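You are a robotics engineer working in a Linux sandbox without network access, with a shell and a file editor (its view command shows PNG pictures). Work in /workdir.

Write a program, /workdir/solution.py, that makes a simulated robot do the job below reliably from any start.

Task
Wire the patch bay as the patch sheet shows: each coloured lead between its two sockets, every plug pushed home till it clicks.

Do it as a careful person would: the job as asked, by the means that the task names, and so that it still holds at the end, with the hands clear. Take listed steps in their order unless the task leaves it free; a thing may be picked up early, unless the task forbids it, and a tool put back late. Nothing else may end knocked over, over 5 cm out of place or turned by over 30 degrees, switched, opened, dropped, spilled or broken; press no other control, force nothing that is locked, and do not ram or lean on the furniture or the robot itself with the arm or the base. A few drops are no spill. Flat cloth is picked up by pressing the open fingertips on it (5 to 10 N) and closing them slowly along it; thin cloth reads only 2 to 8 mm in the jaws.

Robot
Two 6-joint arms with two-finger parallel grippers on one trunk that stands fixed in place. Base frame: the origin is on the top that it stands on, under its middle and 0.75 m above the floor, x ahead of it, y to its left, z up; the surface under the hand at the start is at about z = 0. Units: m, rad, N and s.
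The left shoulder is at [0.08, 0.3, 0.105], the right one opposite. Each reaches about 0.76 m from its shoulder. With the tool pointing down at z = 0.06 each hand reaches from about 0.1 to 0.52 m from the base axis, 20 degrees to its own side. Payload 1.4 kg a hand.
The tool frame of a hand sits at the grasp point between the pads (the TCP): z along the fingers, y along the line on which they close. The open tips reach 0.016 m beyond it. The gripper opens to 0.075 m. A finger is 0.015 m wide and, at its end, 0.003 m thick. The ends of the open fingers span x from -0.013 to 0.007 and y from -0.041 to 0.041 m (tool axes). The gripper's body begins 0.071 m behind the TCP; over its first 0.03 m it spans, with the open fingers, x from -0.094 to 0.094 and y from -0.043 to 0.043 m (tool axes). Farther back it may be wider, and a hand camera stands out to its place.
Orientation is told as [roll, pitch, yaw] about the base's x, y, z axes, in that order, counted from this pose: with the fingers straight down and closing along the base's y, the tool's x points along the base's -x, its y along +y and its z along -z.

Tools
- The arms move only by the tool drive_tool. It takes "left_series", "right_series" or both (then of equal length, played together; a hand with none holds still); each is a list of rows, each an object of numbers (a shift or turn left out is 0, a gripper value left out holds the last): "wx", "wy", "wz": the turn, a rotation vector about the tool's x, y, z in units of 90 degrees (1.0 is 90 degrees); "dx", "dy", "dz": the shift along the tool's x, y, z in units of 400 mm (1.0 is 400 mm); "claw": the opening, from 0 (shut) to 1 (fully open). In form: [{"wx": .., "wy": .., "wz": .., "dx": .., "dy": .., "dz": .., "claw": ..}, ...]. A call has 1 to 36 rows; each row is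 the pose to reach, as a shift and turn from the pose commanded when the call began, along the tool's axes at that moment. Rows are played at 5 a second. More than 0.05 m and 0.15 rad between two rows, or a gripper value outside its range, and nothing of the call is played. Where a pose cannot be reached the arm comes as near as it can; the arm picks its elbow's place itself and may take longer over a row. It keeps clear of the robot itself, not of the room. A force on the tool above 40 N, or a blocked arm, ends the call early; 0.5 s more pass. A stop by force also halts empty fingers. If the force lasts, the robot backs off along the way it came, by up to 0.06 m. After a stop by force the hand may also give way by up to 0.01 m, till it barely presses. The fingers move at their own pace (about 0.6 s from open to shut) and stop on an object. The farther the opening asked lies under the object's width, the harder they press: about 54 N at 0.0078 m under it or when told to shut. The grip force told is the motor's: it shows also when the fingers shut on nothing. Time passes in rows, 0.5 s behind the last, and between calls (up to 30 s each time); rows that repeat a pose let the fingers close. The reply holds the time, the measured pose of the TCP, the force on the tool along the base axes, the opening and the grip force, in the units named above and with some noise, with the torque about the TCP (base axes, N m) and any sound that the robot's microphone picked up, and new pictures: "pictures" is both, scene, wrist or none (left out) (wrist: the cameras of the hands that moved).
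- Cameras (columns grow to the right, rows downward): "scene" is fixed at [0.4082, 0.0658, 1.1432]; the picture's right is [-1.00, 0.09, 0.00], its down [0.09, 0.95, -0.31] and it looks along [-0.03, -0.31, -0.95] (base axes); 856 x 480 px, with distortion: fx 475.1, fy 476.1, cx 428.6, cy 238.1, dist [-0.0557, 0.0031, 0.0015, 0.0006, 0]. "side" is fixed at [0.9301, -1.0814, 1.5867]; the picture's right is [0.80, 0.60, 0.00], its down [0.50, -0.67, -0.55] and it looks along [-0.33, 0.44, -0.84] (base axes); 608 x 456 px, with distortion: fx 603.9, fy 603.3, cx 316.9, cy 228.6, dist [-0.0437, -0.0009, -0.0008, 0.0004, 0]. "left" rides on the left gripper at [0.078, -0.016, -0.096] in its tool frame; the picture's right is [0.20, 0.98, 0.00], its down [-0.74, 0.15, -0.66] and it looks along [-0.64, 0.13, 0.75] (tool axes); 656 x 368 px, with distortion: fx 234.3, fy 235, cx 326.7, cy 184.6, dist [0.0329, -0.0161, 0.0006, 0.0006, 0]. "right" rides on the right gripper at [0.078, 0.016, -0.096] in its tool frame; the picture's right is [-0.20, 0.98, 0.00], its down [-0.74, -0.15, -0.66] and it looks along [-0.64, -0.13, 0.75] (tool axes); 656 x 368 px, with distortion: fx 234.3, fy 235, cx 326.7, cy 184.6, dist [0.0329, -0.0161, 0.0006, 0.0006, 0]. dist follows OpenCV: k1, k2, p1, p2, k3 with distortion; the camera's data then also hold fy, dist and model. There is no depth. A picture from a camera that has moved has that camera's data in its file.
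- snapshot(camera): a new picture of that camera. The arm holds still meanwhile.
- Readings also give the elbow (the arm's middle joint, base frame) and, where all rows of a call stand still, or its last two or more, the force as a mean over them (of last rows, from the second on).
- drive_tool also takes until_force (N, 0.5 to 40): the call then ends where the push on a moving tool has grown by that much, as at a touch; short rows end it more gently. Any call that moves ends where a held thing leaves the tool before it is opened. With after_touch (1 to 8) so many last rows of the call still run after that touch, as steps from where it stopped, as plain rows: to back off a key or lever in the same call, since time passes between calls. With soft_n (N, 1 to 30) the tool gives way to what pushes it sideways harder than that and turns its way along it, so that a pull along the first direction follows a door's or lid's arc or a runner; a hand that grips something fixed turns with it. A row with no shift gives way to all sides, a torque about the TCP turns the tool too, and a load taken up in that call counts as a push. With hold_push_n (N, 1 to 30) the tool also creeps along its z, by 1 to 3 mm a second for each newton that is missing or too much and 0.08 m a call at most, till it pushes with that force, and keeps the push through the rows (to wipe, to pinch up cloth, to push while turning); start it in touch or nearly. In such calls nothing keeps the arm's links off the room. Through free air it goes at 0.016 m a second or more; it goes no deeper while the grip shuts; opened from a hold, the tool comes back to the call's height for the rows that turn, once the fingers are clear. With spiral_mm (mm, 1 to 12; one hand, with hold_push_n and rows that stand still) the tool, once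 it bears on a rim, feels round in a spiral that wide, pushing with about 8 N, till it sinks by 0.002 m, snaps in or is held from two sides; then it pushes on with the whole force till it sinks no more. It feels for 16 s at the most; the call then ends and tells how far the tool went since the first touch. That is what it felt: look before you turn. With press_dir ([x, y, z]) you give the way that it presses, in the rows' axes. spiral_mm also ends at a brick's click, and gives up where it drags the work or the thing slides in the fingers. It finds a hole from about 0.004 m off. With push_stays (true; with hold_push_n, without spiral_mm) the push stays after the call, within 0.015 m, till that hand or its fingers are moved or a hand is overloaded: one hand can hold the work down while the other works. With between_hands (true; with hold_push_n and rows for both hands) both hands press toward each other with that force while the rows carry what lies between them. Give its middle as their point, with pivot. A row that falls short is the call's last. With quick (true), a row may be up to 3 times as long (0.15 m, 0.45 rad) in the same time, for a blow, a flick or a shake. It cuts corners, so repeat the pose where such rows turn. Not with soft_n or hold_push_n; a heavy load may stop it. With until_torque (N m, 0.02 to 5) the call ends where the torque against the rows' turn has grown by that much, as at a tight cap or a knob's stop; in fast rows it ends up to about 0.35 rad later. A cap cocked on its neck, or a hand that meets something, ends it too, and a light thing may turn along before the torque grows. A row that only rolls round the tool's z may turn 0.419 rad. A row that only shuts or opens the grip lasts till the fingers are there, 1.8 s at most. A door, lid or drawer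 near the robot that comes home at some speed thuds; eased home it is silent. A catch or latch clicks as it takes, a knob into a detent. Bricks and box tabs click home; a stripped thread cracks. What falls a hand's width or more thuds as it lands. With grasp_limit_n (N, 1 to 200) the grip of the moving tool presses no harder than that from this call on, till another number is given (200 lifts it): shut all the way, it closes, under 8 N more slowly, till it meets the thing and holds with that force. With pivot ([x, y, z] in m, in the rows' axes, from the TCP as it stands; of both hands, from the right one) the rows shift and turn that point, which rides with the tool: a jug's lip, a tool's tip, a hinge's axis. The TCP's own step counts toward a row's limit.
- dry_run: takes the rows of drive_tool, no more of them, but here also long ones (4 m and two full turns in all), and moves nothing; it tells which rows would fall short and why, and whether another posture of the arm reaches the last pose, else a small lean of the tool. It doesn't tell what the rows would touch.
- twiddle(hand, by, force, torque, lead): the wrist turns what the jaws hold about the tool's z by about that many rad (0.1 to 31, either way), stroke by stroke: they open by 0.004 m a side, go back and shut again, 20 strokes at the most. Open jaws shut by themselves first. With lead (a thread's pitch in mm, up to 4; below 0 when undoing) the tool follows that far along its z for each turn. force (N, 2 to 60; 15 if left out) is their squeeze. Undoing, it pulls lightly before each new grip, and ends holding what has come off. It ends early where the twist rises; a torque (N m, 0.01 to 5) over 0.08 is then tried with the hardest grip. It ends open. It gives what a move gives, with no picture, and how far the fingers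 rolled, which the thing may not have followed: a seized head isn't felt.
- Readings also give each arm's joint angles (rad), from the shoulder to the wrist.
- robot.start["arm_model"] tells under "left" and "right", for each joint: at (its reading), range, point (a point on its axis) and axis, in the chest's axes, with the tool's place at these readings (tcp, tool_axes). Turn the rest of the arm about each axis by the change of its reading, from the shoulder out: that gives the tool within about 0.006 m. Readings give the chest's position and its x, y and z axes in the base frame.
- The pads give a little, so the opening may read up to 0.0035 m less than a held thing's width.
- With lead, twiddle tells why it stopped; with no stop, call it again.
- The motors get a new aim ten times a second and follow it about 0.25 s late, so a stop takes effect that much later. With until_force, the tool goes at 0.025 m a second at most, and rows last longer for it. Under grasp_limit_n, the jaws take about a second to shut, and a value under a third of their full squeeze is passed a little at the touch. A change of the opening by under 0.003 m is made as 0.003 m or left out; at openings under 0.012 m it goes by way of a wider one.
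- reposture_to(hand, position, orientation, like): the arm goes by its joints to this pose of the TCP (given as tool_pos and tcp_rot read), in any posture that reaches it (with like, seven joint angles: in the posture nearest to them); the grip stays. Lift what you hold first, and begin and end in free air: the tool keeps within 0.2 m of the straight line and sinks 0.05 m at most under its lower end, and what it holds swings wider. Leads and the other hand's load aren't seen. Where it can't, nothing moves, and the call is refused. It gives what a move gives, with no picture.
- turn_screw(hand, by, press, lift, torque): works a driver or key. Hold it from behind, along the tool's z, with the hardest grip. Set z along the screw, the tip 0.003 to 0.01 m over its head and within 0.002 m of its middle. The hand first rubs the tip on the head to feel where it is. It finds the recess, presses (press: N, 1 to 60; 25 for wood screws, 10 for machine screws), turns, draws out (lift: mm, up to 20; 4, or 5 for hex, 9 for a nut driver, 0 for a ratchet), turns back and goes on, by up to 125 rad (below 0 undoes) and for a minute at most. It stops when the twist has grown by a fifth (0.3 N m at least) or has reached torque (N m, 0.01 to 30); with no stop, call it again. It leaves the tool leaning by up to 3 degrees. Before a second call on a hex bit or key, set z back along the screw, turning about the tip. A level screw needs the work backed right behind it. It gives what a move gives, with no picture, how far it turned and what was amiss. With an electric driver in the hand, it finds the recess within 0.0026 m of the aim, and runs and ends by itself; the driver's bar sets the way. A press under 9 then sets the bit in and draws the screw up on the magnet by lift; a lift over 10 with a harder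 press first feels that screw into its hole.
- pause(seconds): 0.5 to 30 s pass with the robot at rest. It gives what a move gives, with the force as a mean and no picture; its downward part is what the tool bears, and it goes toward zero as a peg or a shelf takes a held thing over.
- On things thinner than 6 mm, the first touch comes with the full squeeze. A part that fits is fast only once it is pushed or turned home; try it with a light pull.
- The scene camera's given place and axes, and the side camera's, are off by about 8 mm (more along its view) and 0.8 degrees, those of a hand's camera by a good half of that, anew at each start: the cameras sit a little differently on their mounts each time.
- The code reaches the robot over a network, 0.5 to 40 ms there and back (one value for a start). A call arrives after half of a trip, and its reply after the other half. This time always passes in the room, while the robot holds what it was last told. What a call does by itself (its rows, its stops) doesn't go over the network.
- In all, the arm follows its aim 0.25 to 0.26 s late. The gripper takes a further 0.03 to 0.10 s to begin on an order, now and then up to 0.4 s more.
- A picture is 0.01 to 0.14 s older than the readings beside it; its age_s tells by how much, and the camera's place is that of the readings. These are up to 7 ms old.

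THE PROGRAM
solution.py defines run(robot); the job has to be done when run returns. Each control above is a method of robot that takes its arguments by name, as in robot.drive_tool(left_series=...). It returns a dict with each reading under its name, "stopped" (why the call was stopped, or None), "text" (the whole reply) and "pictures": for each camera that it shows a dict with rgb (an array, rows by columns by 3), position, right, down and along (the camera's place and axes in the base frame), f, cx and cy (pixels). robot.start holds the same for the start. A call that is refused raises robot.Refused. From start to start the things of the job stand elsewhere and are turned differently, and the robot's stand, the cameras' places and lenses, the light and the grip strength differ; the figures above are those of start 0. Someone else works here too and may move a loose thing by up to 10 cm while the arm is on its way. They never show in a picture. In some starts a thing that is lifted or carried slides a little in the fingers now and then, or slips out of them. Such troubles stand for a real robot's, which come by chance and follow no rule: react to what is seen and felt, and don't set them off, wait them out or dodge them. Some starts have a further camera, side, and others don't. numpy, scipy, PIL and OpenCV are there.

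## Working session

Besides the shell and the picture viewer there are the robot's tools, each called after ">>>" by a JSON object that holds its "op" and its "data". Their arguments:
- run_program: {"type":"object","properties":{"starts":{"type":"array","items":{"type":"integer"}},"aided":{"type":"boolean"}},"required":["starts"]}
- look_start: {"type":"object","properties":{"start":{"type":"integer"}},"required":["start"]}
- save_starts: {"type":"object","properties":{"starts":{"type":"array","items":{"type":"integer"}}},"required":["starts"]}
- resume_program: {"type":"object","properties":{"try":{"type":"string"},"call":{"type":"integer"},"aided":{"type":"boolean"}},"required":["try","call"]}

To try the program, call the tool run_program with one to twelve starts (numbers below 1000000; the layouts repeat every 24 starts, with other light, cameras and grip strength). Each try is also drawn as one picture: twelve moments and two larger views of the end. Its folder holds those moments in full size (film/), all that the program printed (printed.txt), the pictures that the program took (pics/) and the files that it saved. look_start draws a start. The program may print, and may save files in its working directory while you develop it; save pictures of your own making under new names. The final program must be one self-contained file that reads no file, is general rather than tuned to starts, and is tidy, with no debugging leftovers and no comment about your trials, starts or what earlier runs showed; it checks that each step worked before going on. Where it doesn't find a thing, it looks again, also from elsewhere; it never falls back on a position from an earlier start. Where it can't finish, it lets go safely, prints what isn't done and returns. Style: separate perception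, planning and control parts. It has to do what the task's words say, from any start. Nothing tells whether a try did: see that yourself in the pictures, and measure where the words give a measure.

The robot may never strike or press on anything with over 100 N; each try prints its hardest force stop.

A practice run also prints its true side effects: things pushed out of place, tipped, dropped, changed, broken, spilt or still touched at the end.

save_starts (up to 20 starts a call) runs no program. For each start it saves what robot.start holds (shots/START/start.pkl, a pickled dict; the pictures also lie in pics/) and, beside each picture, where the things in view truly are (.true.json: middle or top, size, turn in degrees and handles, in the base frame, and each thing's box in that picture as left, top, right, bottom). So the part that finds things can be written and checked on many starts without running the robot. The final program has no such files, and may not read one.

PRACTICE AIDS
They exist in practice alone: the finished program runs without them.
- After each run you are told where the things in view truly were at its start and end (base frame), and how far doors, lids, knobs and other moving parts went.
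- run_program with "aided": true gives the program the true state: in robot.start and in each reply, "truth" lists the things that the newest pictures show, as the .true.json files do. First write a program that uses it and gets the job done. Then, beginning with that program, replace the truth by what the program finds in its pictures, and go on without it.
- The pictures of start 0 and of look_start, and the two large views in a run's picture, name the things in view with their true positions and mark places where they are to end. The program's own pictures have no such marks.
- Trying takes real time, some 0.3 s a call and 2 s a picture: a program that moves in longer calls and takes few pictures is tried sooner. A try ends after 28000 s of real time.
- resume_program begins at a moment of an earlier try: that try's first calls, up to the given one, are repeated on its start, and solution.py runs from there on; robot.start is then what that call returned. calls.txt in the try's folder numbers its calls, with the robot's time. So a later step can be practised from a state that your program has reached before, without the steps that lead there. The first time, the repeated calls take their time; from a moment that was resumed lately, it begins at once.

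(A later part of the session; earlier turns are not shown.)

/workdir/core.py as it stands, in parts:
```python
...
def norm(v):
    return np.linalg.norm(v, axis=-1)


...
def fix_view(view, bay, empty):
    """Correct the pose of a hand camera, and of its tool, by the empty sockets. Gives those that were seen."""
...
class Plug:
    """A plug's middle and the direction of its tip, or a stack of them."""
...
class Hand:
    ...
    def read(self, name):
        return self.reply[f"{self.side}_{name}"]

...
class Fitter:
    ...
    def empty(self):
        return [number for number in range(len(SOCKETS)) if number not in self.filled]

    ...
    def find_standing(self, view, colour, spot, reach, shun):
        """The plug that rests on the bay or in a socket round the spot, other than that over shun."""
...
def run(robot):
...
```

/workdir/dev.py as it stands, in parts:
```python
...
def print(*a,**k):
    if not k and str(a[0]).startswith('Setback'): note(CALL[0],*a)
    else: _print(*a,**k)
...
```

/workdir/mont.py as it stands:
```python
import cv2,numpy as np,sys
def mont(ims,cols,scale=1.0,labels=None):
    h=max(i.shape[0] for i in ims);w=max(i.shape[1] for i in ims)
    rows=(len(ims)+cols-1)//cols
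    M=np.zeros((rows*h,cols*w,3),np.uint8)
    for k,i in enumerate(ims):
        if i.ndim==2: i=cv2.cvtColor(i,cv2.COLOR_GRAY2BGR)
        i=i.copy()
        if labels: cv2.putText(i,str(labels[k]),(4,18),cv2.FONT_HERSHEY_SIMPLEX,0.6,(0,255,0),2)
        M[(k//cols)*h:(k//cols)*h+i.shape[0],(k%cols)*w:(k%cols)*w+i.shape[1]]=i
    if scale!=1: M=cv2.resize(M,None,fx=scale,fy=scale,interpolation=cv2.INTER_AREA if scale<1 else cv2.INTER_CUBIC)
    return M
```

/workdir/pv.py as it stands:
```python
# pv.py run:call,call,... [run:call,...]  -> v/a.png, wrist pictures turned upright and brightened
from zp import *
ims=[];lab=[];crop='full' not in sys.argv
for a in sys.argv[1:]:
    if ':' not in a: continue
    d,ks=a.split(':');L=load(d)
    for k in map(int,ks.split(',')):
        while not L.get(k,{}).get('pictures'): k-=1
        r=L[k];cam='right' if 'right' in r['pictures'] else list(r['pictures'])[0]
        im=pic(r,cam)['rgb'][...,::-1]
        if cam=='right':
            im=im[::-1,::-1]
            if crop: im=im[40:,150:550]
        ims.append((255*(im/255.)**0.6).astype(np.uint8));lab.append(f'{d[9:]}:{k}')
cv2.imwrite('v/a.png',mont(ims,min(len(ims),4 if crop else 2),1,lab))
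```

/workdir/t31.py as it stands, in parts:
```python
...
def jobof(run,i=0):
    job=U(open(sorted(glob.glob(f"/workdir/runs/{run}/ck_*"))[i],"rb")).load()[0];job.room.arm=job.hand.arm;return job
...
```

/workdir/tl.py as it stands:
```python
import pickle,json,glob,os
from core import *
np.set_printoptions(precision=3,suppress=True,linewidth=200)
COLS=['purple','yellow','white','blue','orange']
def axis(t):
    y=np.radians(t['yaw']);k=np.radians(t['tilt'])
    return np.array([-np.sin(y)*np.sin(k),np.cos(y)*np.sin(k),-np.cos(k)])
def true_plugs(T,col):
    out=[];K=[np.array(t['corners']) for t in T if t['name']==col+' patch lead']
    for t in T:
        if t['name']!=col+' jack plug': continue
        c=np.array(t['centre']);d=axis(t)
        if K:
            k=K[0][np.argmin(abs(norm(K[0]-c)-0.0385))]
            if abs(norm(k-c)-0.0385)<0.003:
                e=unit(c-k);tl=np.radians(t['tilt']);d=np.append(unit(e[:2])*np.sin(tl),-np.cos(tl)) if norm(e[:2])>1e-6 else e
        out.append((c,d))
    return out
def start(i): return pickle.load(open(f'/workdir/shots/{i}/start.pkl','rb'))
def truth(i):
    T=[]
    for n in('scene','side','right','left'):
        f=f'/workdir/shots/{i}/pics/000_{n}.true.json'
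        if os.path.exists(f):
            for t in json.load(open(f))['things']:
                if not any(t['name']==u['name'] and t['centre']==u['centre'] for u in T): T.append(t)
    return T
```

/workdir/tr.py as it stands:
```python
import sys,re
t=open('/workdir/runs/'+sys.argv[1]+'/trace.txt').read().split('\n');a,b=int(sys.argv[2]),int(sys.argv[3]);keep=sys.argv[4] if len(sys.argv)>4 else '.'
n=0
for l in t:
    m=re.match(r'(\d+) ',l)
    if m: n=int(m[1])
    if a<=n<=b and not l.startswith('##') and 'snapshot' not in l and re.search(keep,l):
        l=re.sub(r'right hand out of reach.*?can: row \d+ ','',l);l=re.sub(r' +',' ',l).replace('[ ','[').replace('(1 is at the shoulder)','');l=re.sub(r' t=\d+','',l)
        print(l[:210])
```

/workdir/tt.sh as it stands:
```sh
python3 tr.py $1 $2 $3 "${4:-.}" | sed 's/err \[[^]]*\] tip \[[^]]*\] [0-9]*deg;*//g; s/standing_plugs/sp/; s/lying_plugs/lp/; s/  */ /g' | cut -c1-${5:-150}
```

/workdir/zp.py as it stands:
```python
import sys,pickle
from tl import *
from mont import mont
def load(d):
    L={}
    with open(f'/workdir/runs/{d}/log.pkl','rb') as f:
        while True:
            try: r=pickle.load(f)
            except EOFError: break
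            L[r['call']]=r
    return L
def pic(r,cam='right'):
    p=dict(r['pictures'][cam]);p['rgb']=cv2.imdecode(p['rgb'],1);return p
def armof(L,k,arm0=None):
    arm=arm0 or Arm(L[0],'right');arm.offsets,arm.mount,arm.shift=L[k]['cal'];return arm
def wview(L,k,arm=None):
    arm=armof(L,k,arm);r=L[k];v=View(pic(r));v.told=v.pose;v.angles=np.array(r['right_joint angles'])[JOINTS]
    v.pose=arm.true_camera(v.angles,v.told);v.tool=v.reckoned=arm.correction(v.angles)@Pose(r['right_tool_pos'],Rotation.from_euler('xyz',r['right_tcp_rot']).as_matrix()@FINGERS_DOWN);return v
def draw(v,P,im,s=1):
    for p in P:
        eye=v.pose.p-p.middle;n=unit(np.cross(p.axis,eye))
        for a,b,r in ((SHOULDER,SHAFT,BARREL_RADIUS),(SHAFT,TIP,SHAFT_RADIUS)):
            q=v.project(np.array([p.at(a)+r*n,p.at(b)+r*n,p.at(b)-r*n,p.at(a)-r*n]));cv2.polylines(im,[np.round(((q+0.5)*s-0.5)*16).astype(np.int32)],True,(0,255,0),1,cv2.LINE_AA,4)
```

```bash
cd /workdir && sh tt.sh 043_start2405 23 34 . 170; echo; sh tt.sh 043_start2413 28 39 . 170; sh tt.sh 043_start2401 250 260 . 170
```

```text
23 set_in.land p=[271 -398 112] -44/56/0 e=[-1 0 -0] w=12.5 
 held th=56 [11.5 0.3 17.7] 0.91 tip [267.7 -395.9 57.2] lean 0.6 n 3 fix [-0.7 -0.4 0.2] T:[269 -397 96]/2 [326 -356 84]/1
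 sp blue [326 -357 83]/3 1.17 T:[269 -397 96]/2 [326 -356 84]/1
 < find_standing P([326.2 -356.9 83.1] [-0.05 0.01 -1. ] 1.17)
 < land (P([11.5 0.3 17.7] [0.83 -0.01 0.57] 0.91), P([326.2 -356.9 83.1] [-0.05 0.01 -1. ] 1.17))
24 seat.align p=[272 -399 108] -44/56/0 e=[-0 1 1] w=12.5 
 held th=57 [11.0 0.5 18.9] 0.93 tip [268.5 -396.9 54.2] lean 1.5 n 4 fix [-1.1 -0.1 1.0] T:[270 -398 92]/2 [326 -356 84]/1
25 seat.align p=[271 -399 101] -45/57/1 e=[-1 0 -1] w=12.5 
 held th=59 [10.9 0.5 19.2] 0.91 tip [268.0 -397.6 46.6] lean 1.9 n 4 fix [-0.9 -1.3 0.1] T:[269 -398 85]/1 [322 -354 83]/8
26 seat.align p=[271 -398 102] -44/58/0 e=[-1 0 -3] w=12.5 
 held th=59 [10.7 0.6 19.3] 0.86 tip [269.9 -397.8 47.4] lean 0.2 n 4 fix [-0.7 -1.6 0.7] T:[270 -397 87]/1 [320 -351 83]/12
 < align (P([10.7 0.6 19.3] [0.86 -0. 0.52] 0.86), 0.0024)
27 seat.push_in p=[271 -397 94] -44/59/-0 e=[4 -1 6] w=12.5 
28 seat.push_in p=[271 -398 89] -44/58/-0 e=[5 -2 9] w=12.5 
29 seat.push_in p=[271 -398 86] -44/59/-1 e=[12 -4 21] w=12.5 
30 seat.push_in p=[270 -399 81] -43/58/-1 e=[20 -7 29] w=12.5 
31 seat.push_in p=[271 -400 78] -43/59/-1 e=[20 -8 31] w=12.5 
 < push_in 0.0179
32 set_in.seat p=[272 -400 81] -44/59/0 e=[2 -0 3] w=12.5 
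33 set_in.seat p=[272 -399 79] -44/59/-0 e=[2 0 1] w=24.4 
 seated_plug blue [270 -398 65]/0 0.85 T:[271 -398 65]/0 [311 -348 79]/29
 < seat P([270.2 -397.7 65.1] [-0. 0. -1.] 0.85)
34 set_in.back_off p=[250 -381 84] -43/56/-1 e=[-0 -1 -2] w=24.4 

28 set_in.land p=[269 -395 112] -44/59/-0 e=[-1 1 -0] w=12.5 
 held th=60 [9.4 -1.0 21.9] 1.00 tip [269.5 -396.5 56.3] lean 1.2 n 3 fix [1.1 0.0 -0.2] T:[269 -396 95]/1 [326 -358 83]/8
 sp blue [327 -359 83]/5 1.25 T:[269 -396 95]/1 [326 -358 83]/8
 < find_standing P([326.5 -359.0 82.9] [-0.09 -0.01 -1. ] 1.25)
 < land (P([9.4 -1.0 21.9] [0.87 0. 0.5 ] 1.00), P([326.5 -359.0 82.9] [-0.09 -0.01 -1. ] 1.25))
29 seat.align p=[268 -394 107] -44/60/-0 e=[-1 1 -0] w=12.5 
 held th=59 [9.9 -0.8 21.1] 1.02 tip [269.2 -397.1 52.6] lean 0.6 n 4 fix [0.5 -1.3 0.1] T:[269 -396 91]/2 [325 -358 83]/7
30 seat.align p=[270 -395 105] -44/60/-0 e=[-0 0 1] w=12.5 
 held th=60 [9.8 -0.8 21.1] 1.01 tip [271.6 -397.2 50.4] lean 0.8 n 4 fix [1.1 -0.3 0.4] T:[271 -396 89]/2 [325 -358 83]/8
31 seat.align p=[269 -394 102] -44/60/-0 e=[0 1 -0] w=12.5 
 held th=60 [9.9 -0.9 21.0] 1.02 tip [270.1 -396.9 48.4] lean 0.6 n 4 fix [0.7 -0.8 0.9] T:[270 -396 87]/2 [325 -358 83]/7
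 < align (P([9.9 -0.9 21.0] [0.86 -0. 0.51] 1.02), 0.0034)
32 seat.push_in p=[268 -396 93] -44/60/-0 e=[5 -2 6] w=12.5 
33 seat.push_in p=[269 -395 88] -44/60/-0 e=[7 -1 11] w=12.5 
34 seat.push_in p=[267 -395 87] -44/61/0 e=[13 -3 24] w=12.5 
35 seat.push_in p=[267 -395 85] -44/60/-0 e=[21 -5 34] w=12.5 
36 seat.push_in p=[269 -396 80] -44/60/-0 e=[23 -6 29] w=12.9 
 < push_in 0.0166
37 set_in.seat p=[270 -397 81] -44/60/-1 e=[1 -1 1] w=12.9 
38 set_in.seat p=[271 -396 81] -44/61/-1 e=[1 0 1] w=24.6 
 seated_plug blue [271 -397 64]/0 1.03 T:[271 -397 66]/0 [248 -307 55]/63
 < seat P([271.0 -397.1 64.1] [-0.01 -0. -1. ] 1.03)
39 set_in.back_off p=[249 -377 85] -44/54/-1 e=[-0 -0 -2] w=24.6 
250 seat.push_in p=[273 -227 100] -44/57/0 e=[1 0 6] w=12.7 
251 seat.push_in p=[274 -226 100] -45/57/1 e=[2 0 10] w=12.7 
 < push_in 0.0001
252 set_in.seat p=[274 -228 109] -44/58/-0 e=[-1 -1 -2] w=12.7 
253 seat.align p=[273 -230 108] -44/58/-0 e=[-0 1 1] w=12.7 
 held th=58 [10.4 1.0 17.7] 1.01 tip [270.8 -226.9 52.4] lean 0.6 n 4 fix [-1.0 0.8 -1.7] T:[271 -225 91]/1 [329 -172 83]/12
254 seat.align p=[274 -231 105] -44/58/-0 e=[-1 1 1] w=12.7 
 held th=58 [10.3 1.1 18.3] 1.00 tip [271.9 -228.4 49.5] lean 0.6 n 4 fix [-1.0 0.8 -1.7] T:[271 -226 88]/1 [330 -173 83]/13
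 < align (P([10.3 1.1 18.3] [0.84 0. 0.54] 1.00), 0.0045)
255 seat.push_in p=[274 -231 94] -44/57/0 e=[1 0 2] w=12.7 
256 seat.push_in p=[274 -230 89] -45/57/1 e=[2 0 7] w=12.7 
257 seat.push_in p=[274 -230 82] -45/57/1 e=[5 -0 10] w=12.7 
 < push_in 0.0161
258 set_in.seat p=[273 -230 83] -44/57/1 e=[-0 0 1] w=12.7 
259 set_in.seat p=[274 -230 83] -44/57/1 e=[-0 -0 1] w=24.6 
 seated_plug purple [271 -225 68]/0 0.98 T:[271 -226 66]/1 [291 -137 30]/41
 < seat P([271.4 -225.4 67.6] [0.01 -0. -1. ] 0.98)
260 set_in.back_off p=[255 -212 90] -42/55/-0 e=[0 -1 -0] w=24.6 
```

```bash
cd /workdir && sh tt.sh 043_start2407 177 283 '^[0-9]|grasp|hanging|held|##|find_lead' 130 | grep -v "take.find_lead\|swivel p" | head -120
```

```text
177 p=[259 -221 229] -20/33/0 e=[2 1 -1] w=24.5 
 < find_lead ((P([169.5 -167.5 7.2] [-1. -0.02 0. ] 1.01), P([165.6 -210.3 7.2] [-0.98 0.19 0. ] 0.97)), )
 grasp G([180 -213 7] -0.015 0.0 -11/0)
181 take.pinch p=[183 -215 67] -11/1/-0 e=[2 -2 -0] w=28.3 
182 take.pinch p=[183 -215 30] -11/0/-0 e=[2 -2 1] w=28.3 
 grasp G([183 -221 7] -0.015 0.0 5/0)
183 take.pinch p=[183 -223 29] 5/-0/-0 e=[-1 -2 -0] w=28.3 
 grasp G([184 -220 7] -0.015 0.0 4/0)
184 take.pinch p=[181 -220 6] 4/-1/-0 e=[-3 -2 4] w=28.3 
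185 take.pinch p=[182 -217 6] 4/-1/0 e=[-3 1 4] w=12.7 
186 stand_up.drag p=[159 -160 7] 39/-1/0 e=[1 -0 1] w=12.7 
192 take.let_go p=[171 -149 21] 39/-37/-0 e=[-8 -7 17] w=27.8 
193 take.let_go p=[179 -141 70] 39/-21/0 e=[-1 -0 -0] w=28.1 
 < find_lead ((P([186.6 -117.6 7.2] [-0.99 -0.14 0. ] 1.13), P([165.7 -133.9 7.2] [-1. -0.05 0. ] 0.98)), )
 grasp G([200 -109 7] -0.015 0.007 8/-34)
197 take.pinch p=[201 -109 69] 8/-24/-0 e=[1 -0 2] w=28.3 
198 take.pinch p=[199 -111 30] 8/-34/-0 e=[-2 -2 1] w=28.3 
 grasp G([202 -114 7] -0.015 0.007 17/-34)
199 take.pinch p=[202 -112 20] 16/-35/0 e=[-2 0 15] w=28.3 
200 take.pinch p=[203 -112 14] 16/-34/0 e=[-1 -0 8] w=0.0 
201 take.let_go p=[201 -112 11] 16/-35/0 e=[-2 0 6] w=27.8 
202 take.let_go p=[206 -110 67] 17/-21/0 e=[2 1 -3] w=28.1 
 < find_lead ((P([199.4 -151.1 7.2] [-1. 0.08 0. ] 0.94), P([168.2 -164.1 7.2] [-1. 0.03 0. ] 0.87)), )
 grasp G([183 -172 7] -0.015 -0.007 -2/0)
206 take.pinch p=[184 -171 69] -2/0/-0 e=[1 1 2] w=28.1 
207 take.pinch p=[183 -171 30] -2/0/-0 e=[-0 0 1] w=28.1 
 grasp G([184 -164 7] -0.015 0.0 -0/0)
208 take.pinch p=[183 -165 7] -0/-0/-0 e=[-2 -2 5] w=28.1 
209 take.pinch p=[183 -162 6] -0/-0/1 e=[-1 2 4] w=12.7 
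210 stand_up.drag p=[179 -160 6] 49/0/0 e=[1 0 0] w=12.5 
216 take.let_go p=[182 -158 23] 50/-37/0 e=[-6 -9 18] w=27.6 
217 take.let_go p=[191 -147 69] 50/-21/0 e=[1 1 -1] w=28.1 
 < find_lead ((P([207.5 -113.0 7.2] [-0.92 -0.38 0. ] 0.96), P([186.9 -154.1 7.2] [-0.83 -0.55 0. ] 0.83)), )
 grasp G([219 -101 7] -0.015 0.007 23/-31)
221 take.pinch p=[219 -102 67] 23/-18/-0 e=[-0 -2 -0] w=28.1 
222 take.pinch p=[216 -100 30] 23/-26/-0 e=[-3 0 1] w=28.1 
 grasp G([221 -102 7] -0.015 0.0 1/-34)
223 take.pinch p=[221 -101 30] 2/-33/1 e=[-0 1 1] w=28.1 
 grasp G([224 -105 7] -0.015 0.0035 -7/-34)
224 take.pinch p=[220 -103 22] -7/-35/1 e=[-4 3 17] w=27.8 
225 take.pinch p=[216 -104 24] -7/-37/0 e=[-7 2 19] w=0.0 
226 take.let_go p=[216 -102 23] -7/-37/1 e=[-8 4 17] w=27.8 
227 take.let_go p=[225 -105 68] -7/-25/0 e=[-0 0 -2] w=28.1 
 < find_lead ((P([192.7 -173.6 7.2] [-0.64 -0.77 0. ] 1.05), P([226.9 -116.4 7.2] [1. 0.09 0. ] 0.82)), )
 grasp G([167 -122 7] -0.06 0.0 -175/-34)
231 take.pinch p=[165 -120 68] -175/-34/-1 e=[-2 1 1] w=28.3 
232 take.pinch p=[166 -120 30] -175/-34/-0 e=[-1 2 0] w=28.3 
 grasp G([204 -100 7] -0.06 0.0 143/-22)
233 take.pinch p=[205 -100 29] 144/-22/-0 e=[1 0 -0] w=28.3 
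 grasp G([196 -111 7] -0.06 0.0035 139/-22)
234 take.pinch p=[197 -115 8] 139/-23/0 e=[1 -3 4] w=28.3 
235 take.pinch p=[198 -113 8] 139/-23/0 e=[2 -2 4] w=12.5 
236 take.let_go p=[198 -113 7] 139/-23/0 e=[2 -2 3] w=28.8 
237 take.let_go p=[198 -111 68] 139/-23/0 e=[2 0 -2] w=28.6 
 < find_lead ((P([211.6 -193.5 7.2] [-0.32 -0.95 0. ] 1.00), P([201.1 -119.7 7.2] [-0.99 0.11 0. ] 0.90)), )
 grasp G([261 -119 7] -0.06 0.007 3/-31)
241 take.pinch p=[259 -121 66] 3/-18/-0 e=[-2 -1 -2] w=28.3 
242 take.pinch p=[260 -120 29] 3/-27/-0 e=[-2 -1 0] w=28.3 
 grasp G([261 -121 7] -0.06 0.007 1/-32)
243 take.pinch p=[263 -119 11] 2/-32/0 e=[0 1 6] w=27.8 
244 take.pinch p=[262 -118 11] 2/-32/1 e=[-1 2 6] w=0.0 
245 take.let_go p=[261 -118 11] 2/-33/1 e=[-1 2 6] w=27.6 
246 take.let_go p=[265 -119 66] 1/-19/0 e=[2 0 -4] w=28.1 
 < find_lead ((P([210.9 -194.1 7.2] [-0.34 -0.94 0. ] 1.04), P([197.0 -118.5 7.2] [-1. 0.07 0. ] 0.92)), )
 grasp G([282 -124 7] -0.085 0.0 5/-22)
252 take.pinch p=[281 -125 67] 5/-16/-0 e=[-1 -1 0] w=28.6 
253 take.pinch p=[283 -125 30] 5/-22/-0 e=[1 -1 1] w=28.6 
 grasp G([283 -123 7] -0.085 0.0 -2/-22)
254 take.pinch p=[284 -122 6] -1/-22/-0 e=[1 0 2] w=28.6 
255 take.pinch p=[284 -121 6] -1/-22/0 e=[1 1 2] w=0.0 
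256 take.let_go p=[284 -123 6] -1/-22/-0 e=[1 -1 2] w=28.1 
257 take.let_go p=[283 -121 66] -2/-16/0 e=[-0 1 -4] w=28.1 
 < find_lead ((P([197.5 -117.4 7.2] [-1. 0.08 0. ] 1.00), P([210.8 -194.3 7.2] [-0.32 -0.95 0. ] 0.85)), )
 grasp G([257 -122 7] -0.06 0.0 5/-31)
263 take.pinch p=[255 -122 69] 5/-19/-0 e=[-3 -0 2] w=28.1 
264 take.pinch p=[255 -123 30] 5/-27/-1 e=[-2 -1 1] w=28.1 
 grasp G([263 -124 7] -0.06 0.0 5/-31)
265 take.pinch p=[264 -124 11] 5/-31/-0 e=[-1 -1 6] w=28.1 
266 take.pinch p=[264 -123 7] 5/-31/0 e=[-1 -0 2] w=0.0 
267 take.let_go p=[264 -122 7] 5/-31/0 e=[-1 1 2] w=27.8 
268 take.let_go p=[265 -124 67] 5/-17/0 e=[0 -1 -3] w=28.1 
 < find_lead ((P([212.2 -195.0 7.2] [-0.31 -0.95 0. ] 1.04), P([198.1 -126.2 7.2] [-0.97 -0.23 0. ] 0.92)), )
 grasp G([212 -119 7] -0.015 0.0035 14/-10)
274 take.pinch p=[210 -119 67] 13/-10/-1 e=[-2 0 0] w=28.3 
275 take.pinch p=[211 -119 30] 13/-10/-0 e=[-1 -0 1] w=28.3 
 grasp G([214 -122 7] -0.015 0.0 10/-34)
276 take.pinch p=[211 -122 20] 10/-35/0 e=[-3 -0 15] w=28.6 
277 take.pinch p=[205 -125 23] 9/-37/-1 e=[-9 -3 18] w=6.7 
278 take.let_go p=[208 -123 19] 9/-36/-0 e=[-6 -1 14] w=28.8 
279 take.let_go p=[216 -121 69] 10/-21/0 e=[1 0 -1] w=28.8 
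280 let_go p=[216 -121 69] 10/-21/0 e=[1 0 -1] w=31.7 
281 let_go.back_off p=[189 -126 77] 10/-21/0 e=[2 0 -1] w=31.7 
282 let_go.leave p=[177 -126 228] 14/33/0 e=[-0 2 -2] w=31.7 
283 p=[177 -126 228] 14/33/0 e=[-0 2 -2] w=31.7 
```

```bash
cd /workdir && python3 - <<'E'
from zp import *
import glob
F=sorted(glob.glob('runs/043_start2407/film/*.png'));print(F, cv2.imread(F[0]).shape)
L=load('043_start2407')
ks=[k for k in L if 'scene' in L[k].get('pictures',{})];print(ks)
ims=[];lab=[]
for k in [ks[0]]+[k for k in ks if k>170][:5]:
    im=pic(L[k],'scene')['rgb'][...,::-1][120:400,300:760]
    ims.append(cv2.resize((255*(im/255.)**0.7).astype(np.uint8),None,fx=1.15,fy=1.15));lab.append(str(k))
cv2.imwrite('v/a.png',mont(ims,3,1,lab))
E
```

```text
['runs/043_start2407/film/00_0s.png', 'runs/043_start2407/film/01_60s.png', 'runs/043_start2407/film/02_140s.png', 'runs/043_start2407/film/03_269s.png', 'runs/043_start2407/film/04_413s.png', 'runs/043_start2407/film/05_515s.png', 'runs/043_start2407/film/06_605s.png', 'runs/043_start2407/film/07_764s.png', 'runs/043_start2407/film/08_939s.png', 'runs/043_start2407/film/09_1088s.png', 'runs/043_start2407/film/10_1181s.png', 'runs/043_start2407/film/11_1345s.png'] (400, 640, 3)
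[0, 3, 10, 12, 63, 116, 178, 194, 203, 218, 228, 238, 247, 258, 269, 284, 293, 302, 315, 346, 373, 388, 402, 427, 454, 485, 516, 531, 564, 592, 599, 612]
```

View /workdir/v/a.png

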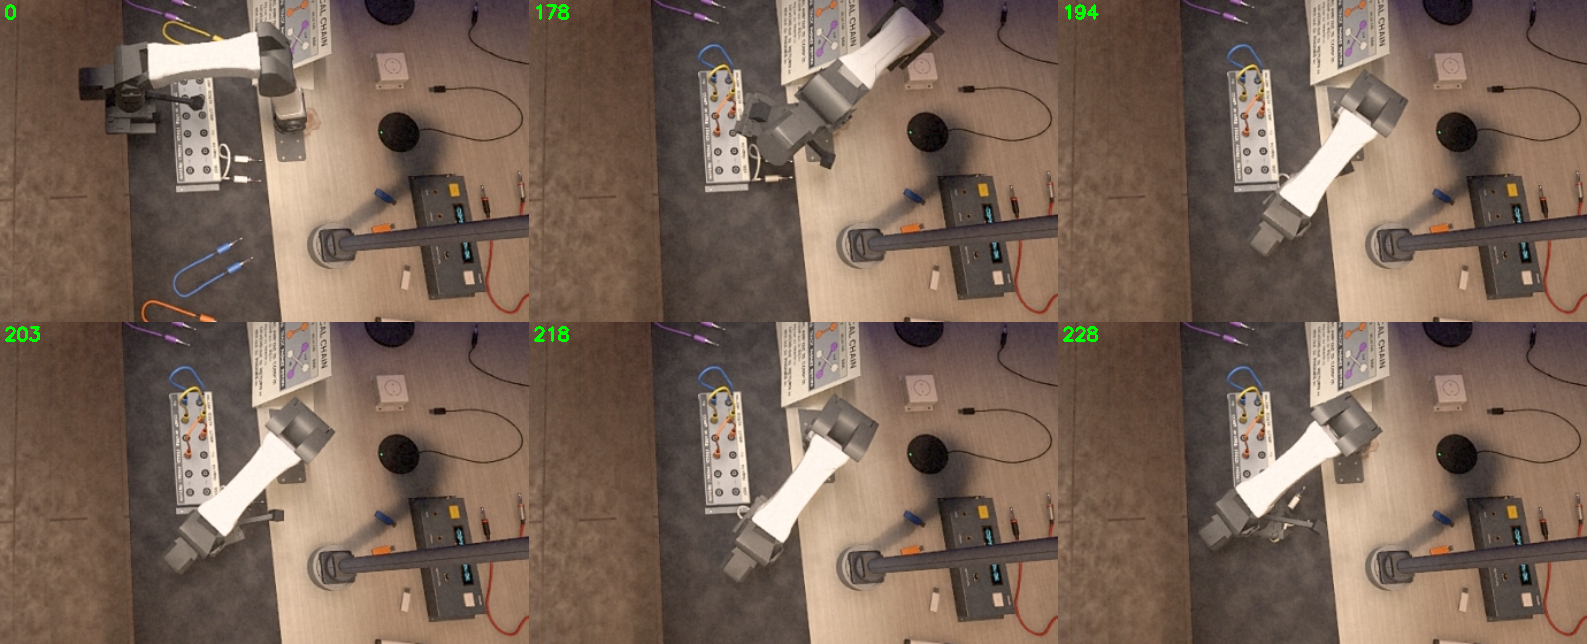

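```bash
cd /workdir && python3 pv.py 043_start2407:180,188,191,196,198,205,220,240,251,273,286,295; sh tt.sh 043_start2407 186 192 . 150
```

```text
186 stand_up.drag p=[159 -160 7] 39/-1/0 e=[1 -0 1] w=12.7 
 < drag True
187 stand_up.swivel p=[161 -163 7] 40/-1/-1 e=[2 -2 1] w=18.0 
188 stand_up.swivel p=[159 -163 22] 39/-35/-0 e=[-1 -4 12] w=17.8 
 lp white [156 -158 7]/90 0.84 [163 -155 7]/90 0.59 T:[158 -157 7]/90 [178 -123 7]/90
189 stand_up.swivel p=[159 -155 24] 39/-38/0 e=[-10 -7 19] w=18.0 
190 stand_up.swivel p=[169 -147 22] 39/-38/0 e=[-10 -6 17] w=17.8 
191 stand_up.swivel p=[169 -147 22] 39/-37/0 e=[-10 -5 17] w=0.0 
192 take.let_go p=[171 -149 21] 39/-37/-0 e=[-8 -7 17] w=27.8 
```

View /workdir/v/a.png

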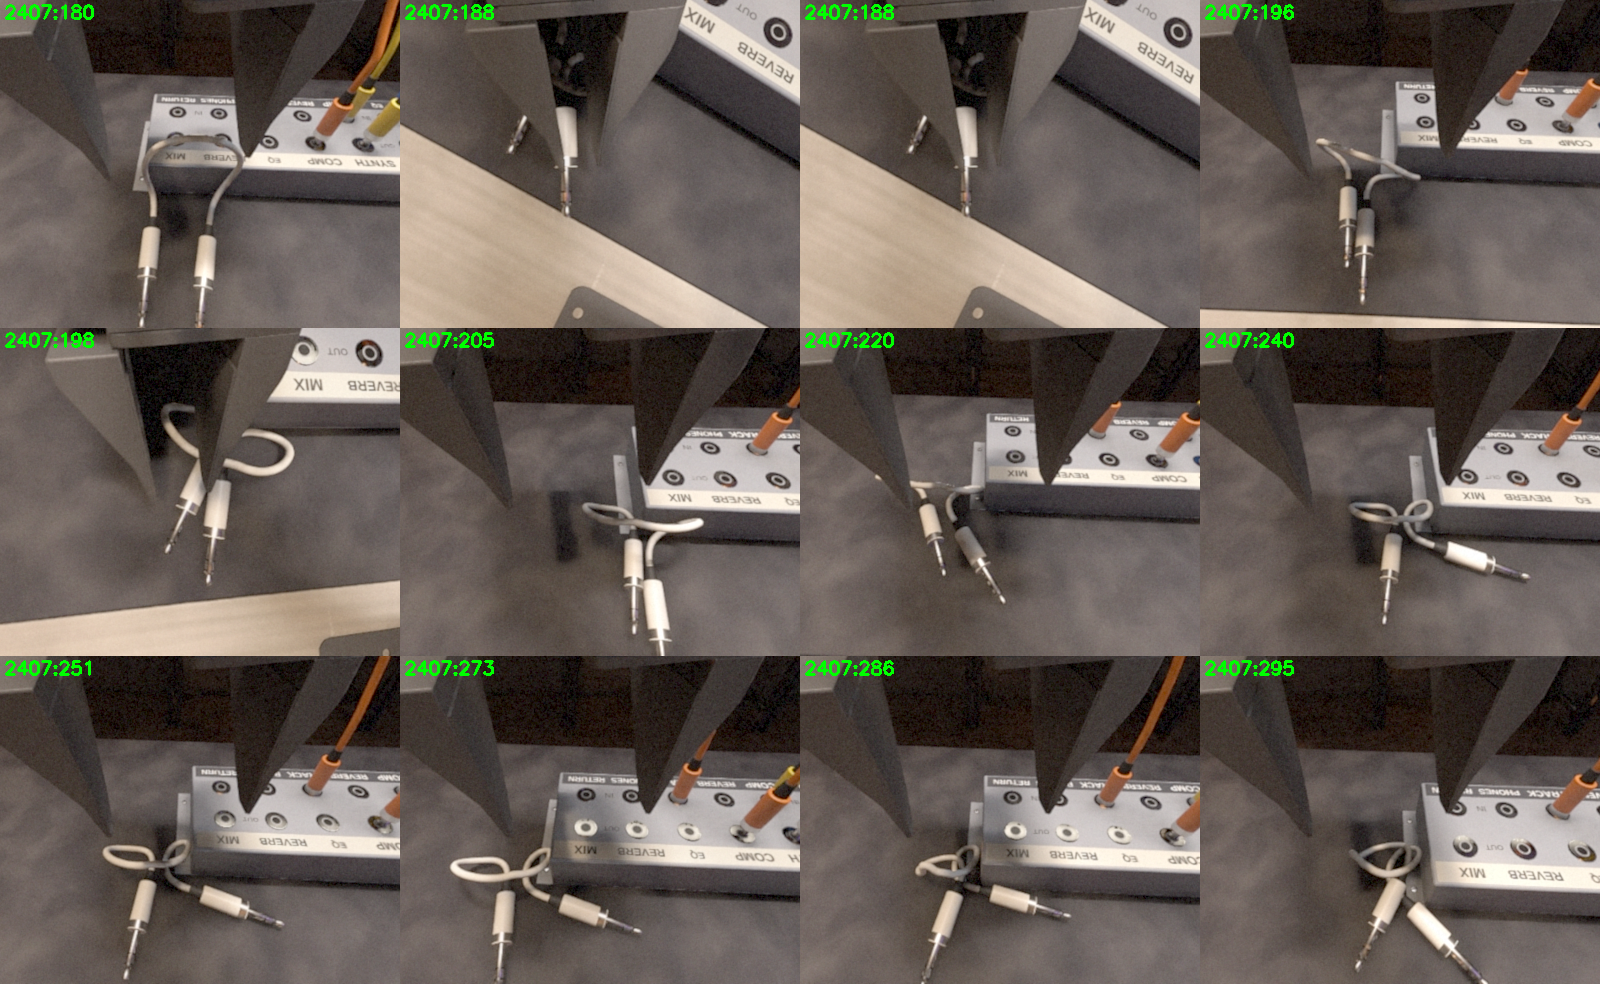

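```bash
cd /workdir && cat > t52.py <<'E'
from t31 import *
import re,sys
from multiprocessing import Pool
def taxis(t):
    y=np.radians(t['yaw']);k=np.radians(t['tilt'])
    return np.array([-np.sin(y)*np.sin(k),np.cos(y)*np.sin(k),-np.cos(k)])
def one(run):
    T=open(f'runs/{run}/trace.txt').read().split('\n');L=load(run);job=jobof(run);F=job.fitter;out=[]
    for i,l in enumerate(T):
        m=re.match(r'\s+< land \(P\(.*?\), P\(\[(.*?)\] \[(.*?)\] ([\d.]+)',l)
        if m: free=Plug(np.array(m[1].split(),float)/1000,np.array(m[2].split(),float))
        if l.startswith('     seated_plug') and 'set_in.seat' in T[i-1]:
            k=int(T[i-1].split()[0]);col=l.split()[1];v=wview(L,k,job.hand.arm);F.filled=L[k]['filled'];v.sockets,_=fix_view(v,job.room.bay,F.empty())
            n=list(F.filled)[-1];hole=job.room.holes[n]
            p=F.find_standing(v,col,free.tip,0.02,hole)
            t=max([Plug(t['centre'],taxis(t)) for t in L[k]['truth'] if t['name']==col+' jack plug'],key=lambda t:norm((t.middle-hole)[:2]))
            out.append(f"{k}{col[0]} s{l.split(']')[1].split()[1]} L{free.lean:.0f}>{t.lean:.0f} "+(f"{p.lean:.0f} {p.score:.2f} e{norm(p.middle-t.middle)*1000:.0f}" if p else 'None'))
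    return run[9:]+' '+' | '.join(out)
if __name__=='__main__':
    with Pool(4) as P:
        for s in P.map(one,[d[5:] for d in sorted(glob.glob('runs/043*'))]): print(s)
E
nproc; OMP_NUM_THREADS=1 timeout 550 python3 t52.py
```

```text
2
2401 37b s0.98 L5>10 7 1.12 e4 | 86y s1.09 L2>3 3 1.21 e2 | 141o s0.98 L4>2 6 1.08 e1 | 197w s1.08 L1>2 2 1.20 e3 | 259p s0.98 L10>41 None | 283p s0.97 L6>2 3 1.05 e3
2405 33b s0.85 L3>29 27 0.94 e1 | 55b s0.82 L12>5 5 1.10 e1 | 106y s1.03 L5>8 8 1.04 e1 | 165o s0.98 L3>2 2 0.99 e0 | 226w s0.91 L8>3 35 0.92 e6 | 279p s0.99 L9>10 9 1.06 e5
2407 34b s1.00 L10>2 4 1.03 e5 | 88y s1.06 L8>5 5 1.13 e3 | 142o s1.01 L8>8 None | 641p s0.96 L8>9 9 1.01 e3
2408 38b s1.04 L8>1 2 1.05 e1 | 86y s1.07 L8>12 7 1.13 e4 | 141o s1.06 L7>6 7 1.13 e2 | 190w s1.08 L5>2 1 1.11 e1 | 250p s1.05 L9>2 6 1.12 e1
2410 31b s0.95 L2>2 3 1.08 e3 | 87y s1.06 L8>6 3 1.01 e3 | 144o s1.03 L9>11 11 1.04 e2 | 201w s0.93 L13>19 21 1.12 e1 | 268p s0.98 L5>10 4 1.07 e4
2412 38b s0.97 L12>16 16 1.09 e1 | 88y s1.06 L4>2 2 1.08 e1 | 145o s1.00 L10>14 14 1.04 e1 | 199w s0.97 L12>15 15 1.23 e2 | 255p s0.98 L11>17 15 1.04 e3
2413 38b s1.03 L5>63 None | 61b s0.97 L9>9 9 1.06 e1 | 115y s1.06 L3>3 5 1.17 e1 | 175o s1.03 L3>2 4 1.11 e1 | 227w s1.06 L10>12 12 1.15 e1 | 278p s0.96 L6>6 7 1.11 e3
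2414 37b s0.88 L10>2 5 0.98 e3 | 91y s1.10 L6>1 2 1.17 e3 | 148o s1.03 L2>26 23 0.95 e10 | 208w s1.07 L9>14 14 1.17 e2 | 295p s0.99 L5>17 16 1.10 e3
2415 35b s1.06 L6>2 2 1.17 e2 | 84y s1.10 L7>10 5 1.13 e3 | 135o s1.04 L6>3 5 1.11 e1 | 198w s0.91 L10>21 62 0.87 e94 | 281p s1.03 L8>8 8 1.14 e1
2419 39b s0.99 L17>80 None
2421 36b s1.01 L14>22 23 1.04 e4 | 83y s1.08 L9>8 4 1.16 e4 | 134o s1.05 L7>11 5 1.11 e5 | 191w s1.02 L1>1 4 1.21 e2 | 244p s0.99 L6>7 5 1.10 e3
2422 40b s1.04 L8>14 14 0.96 e1
```

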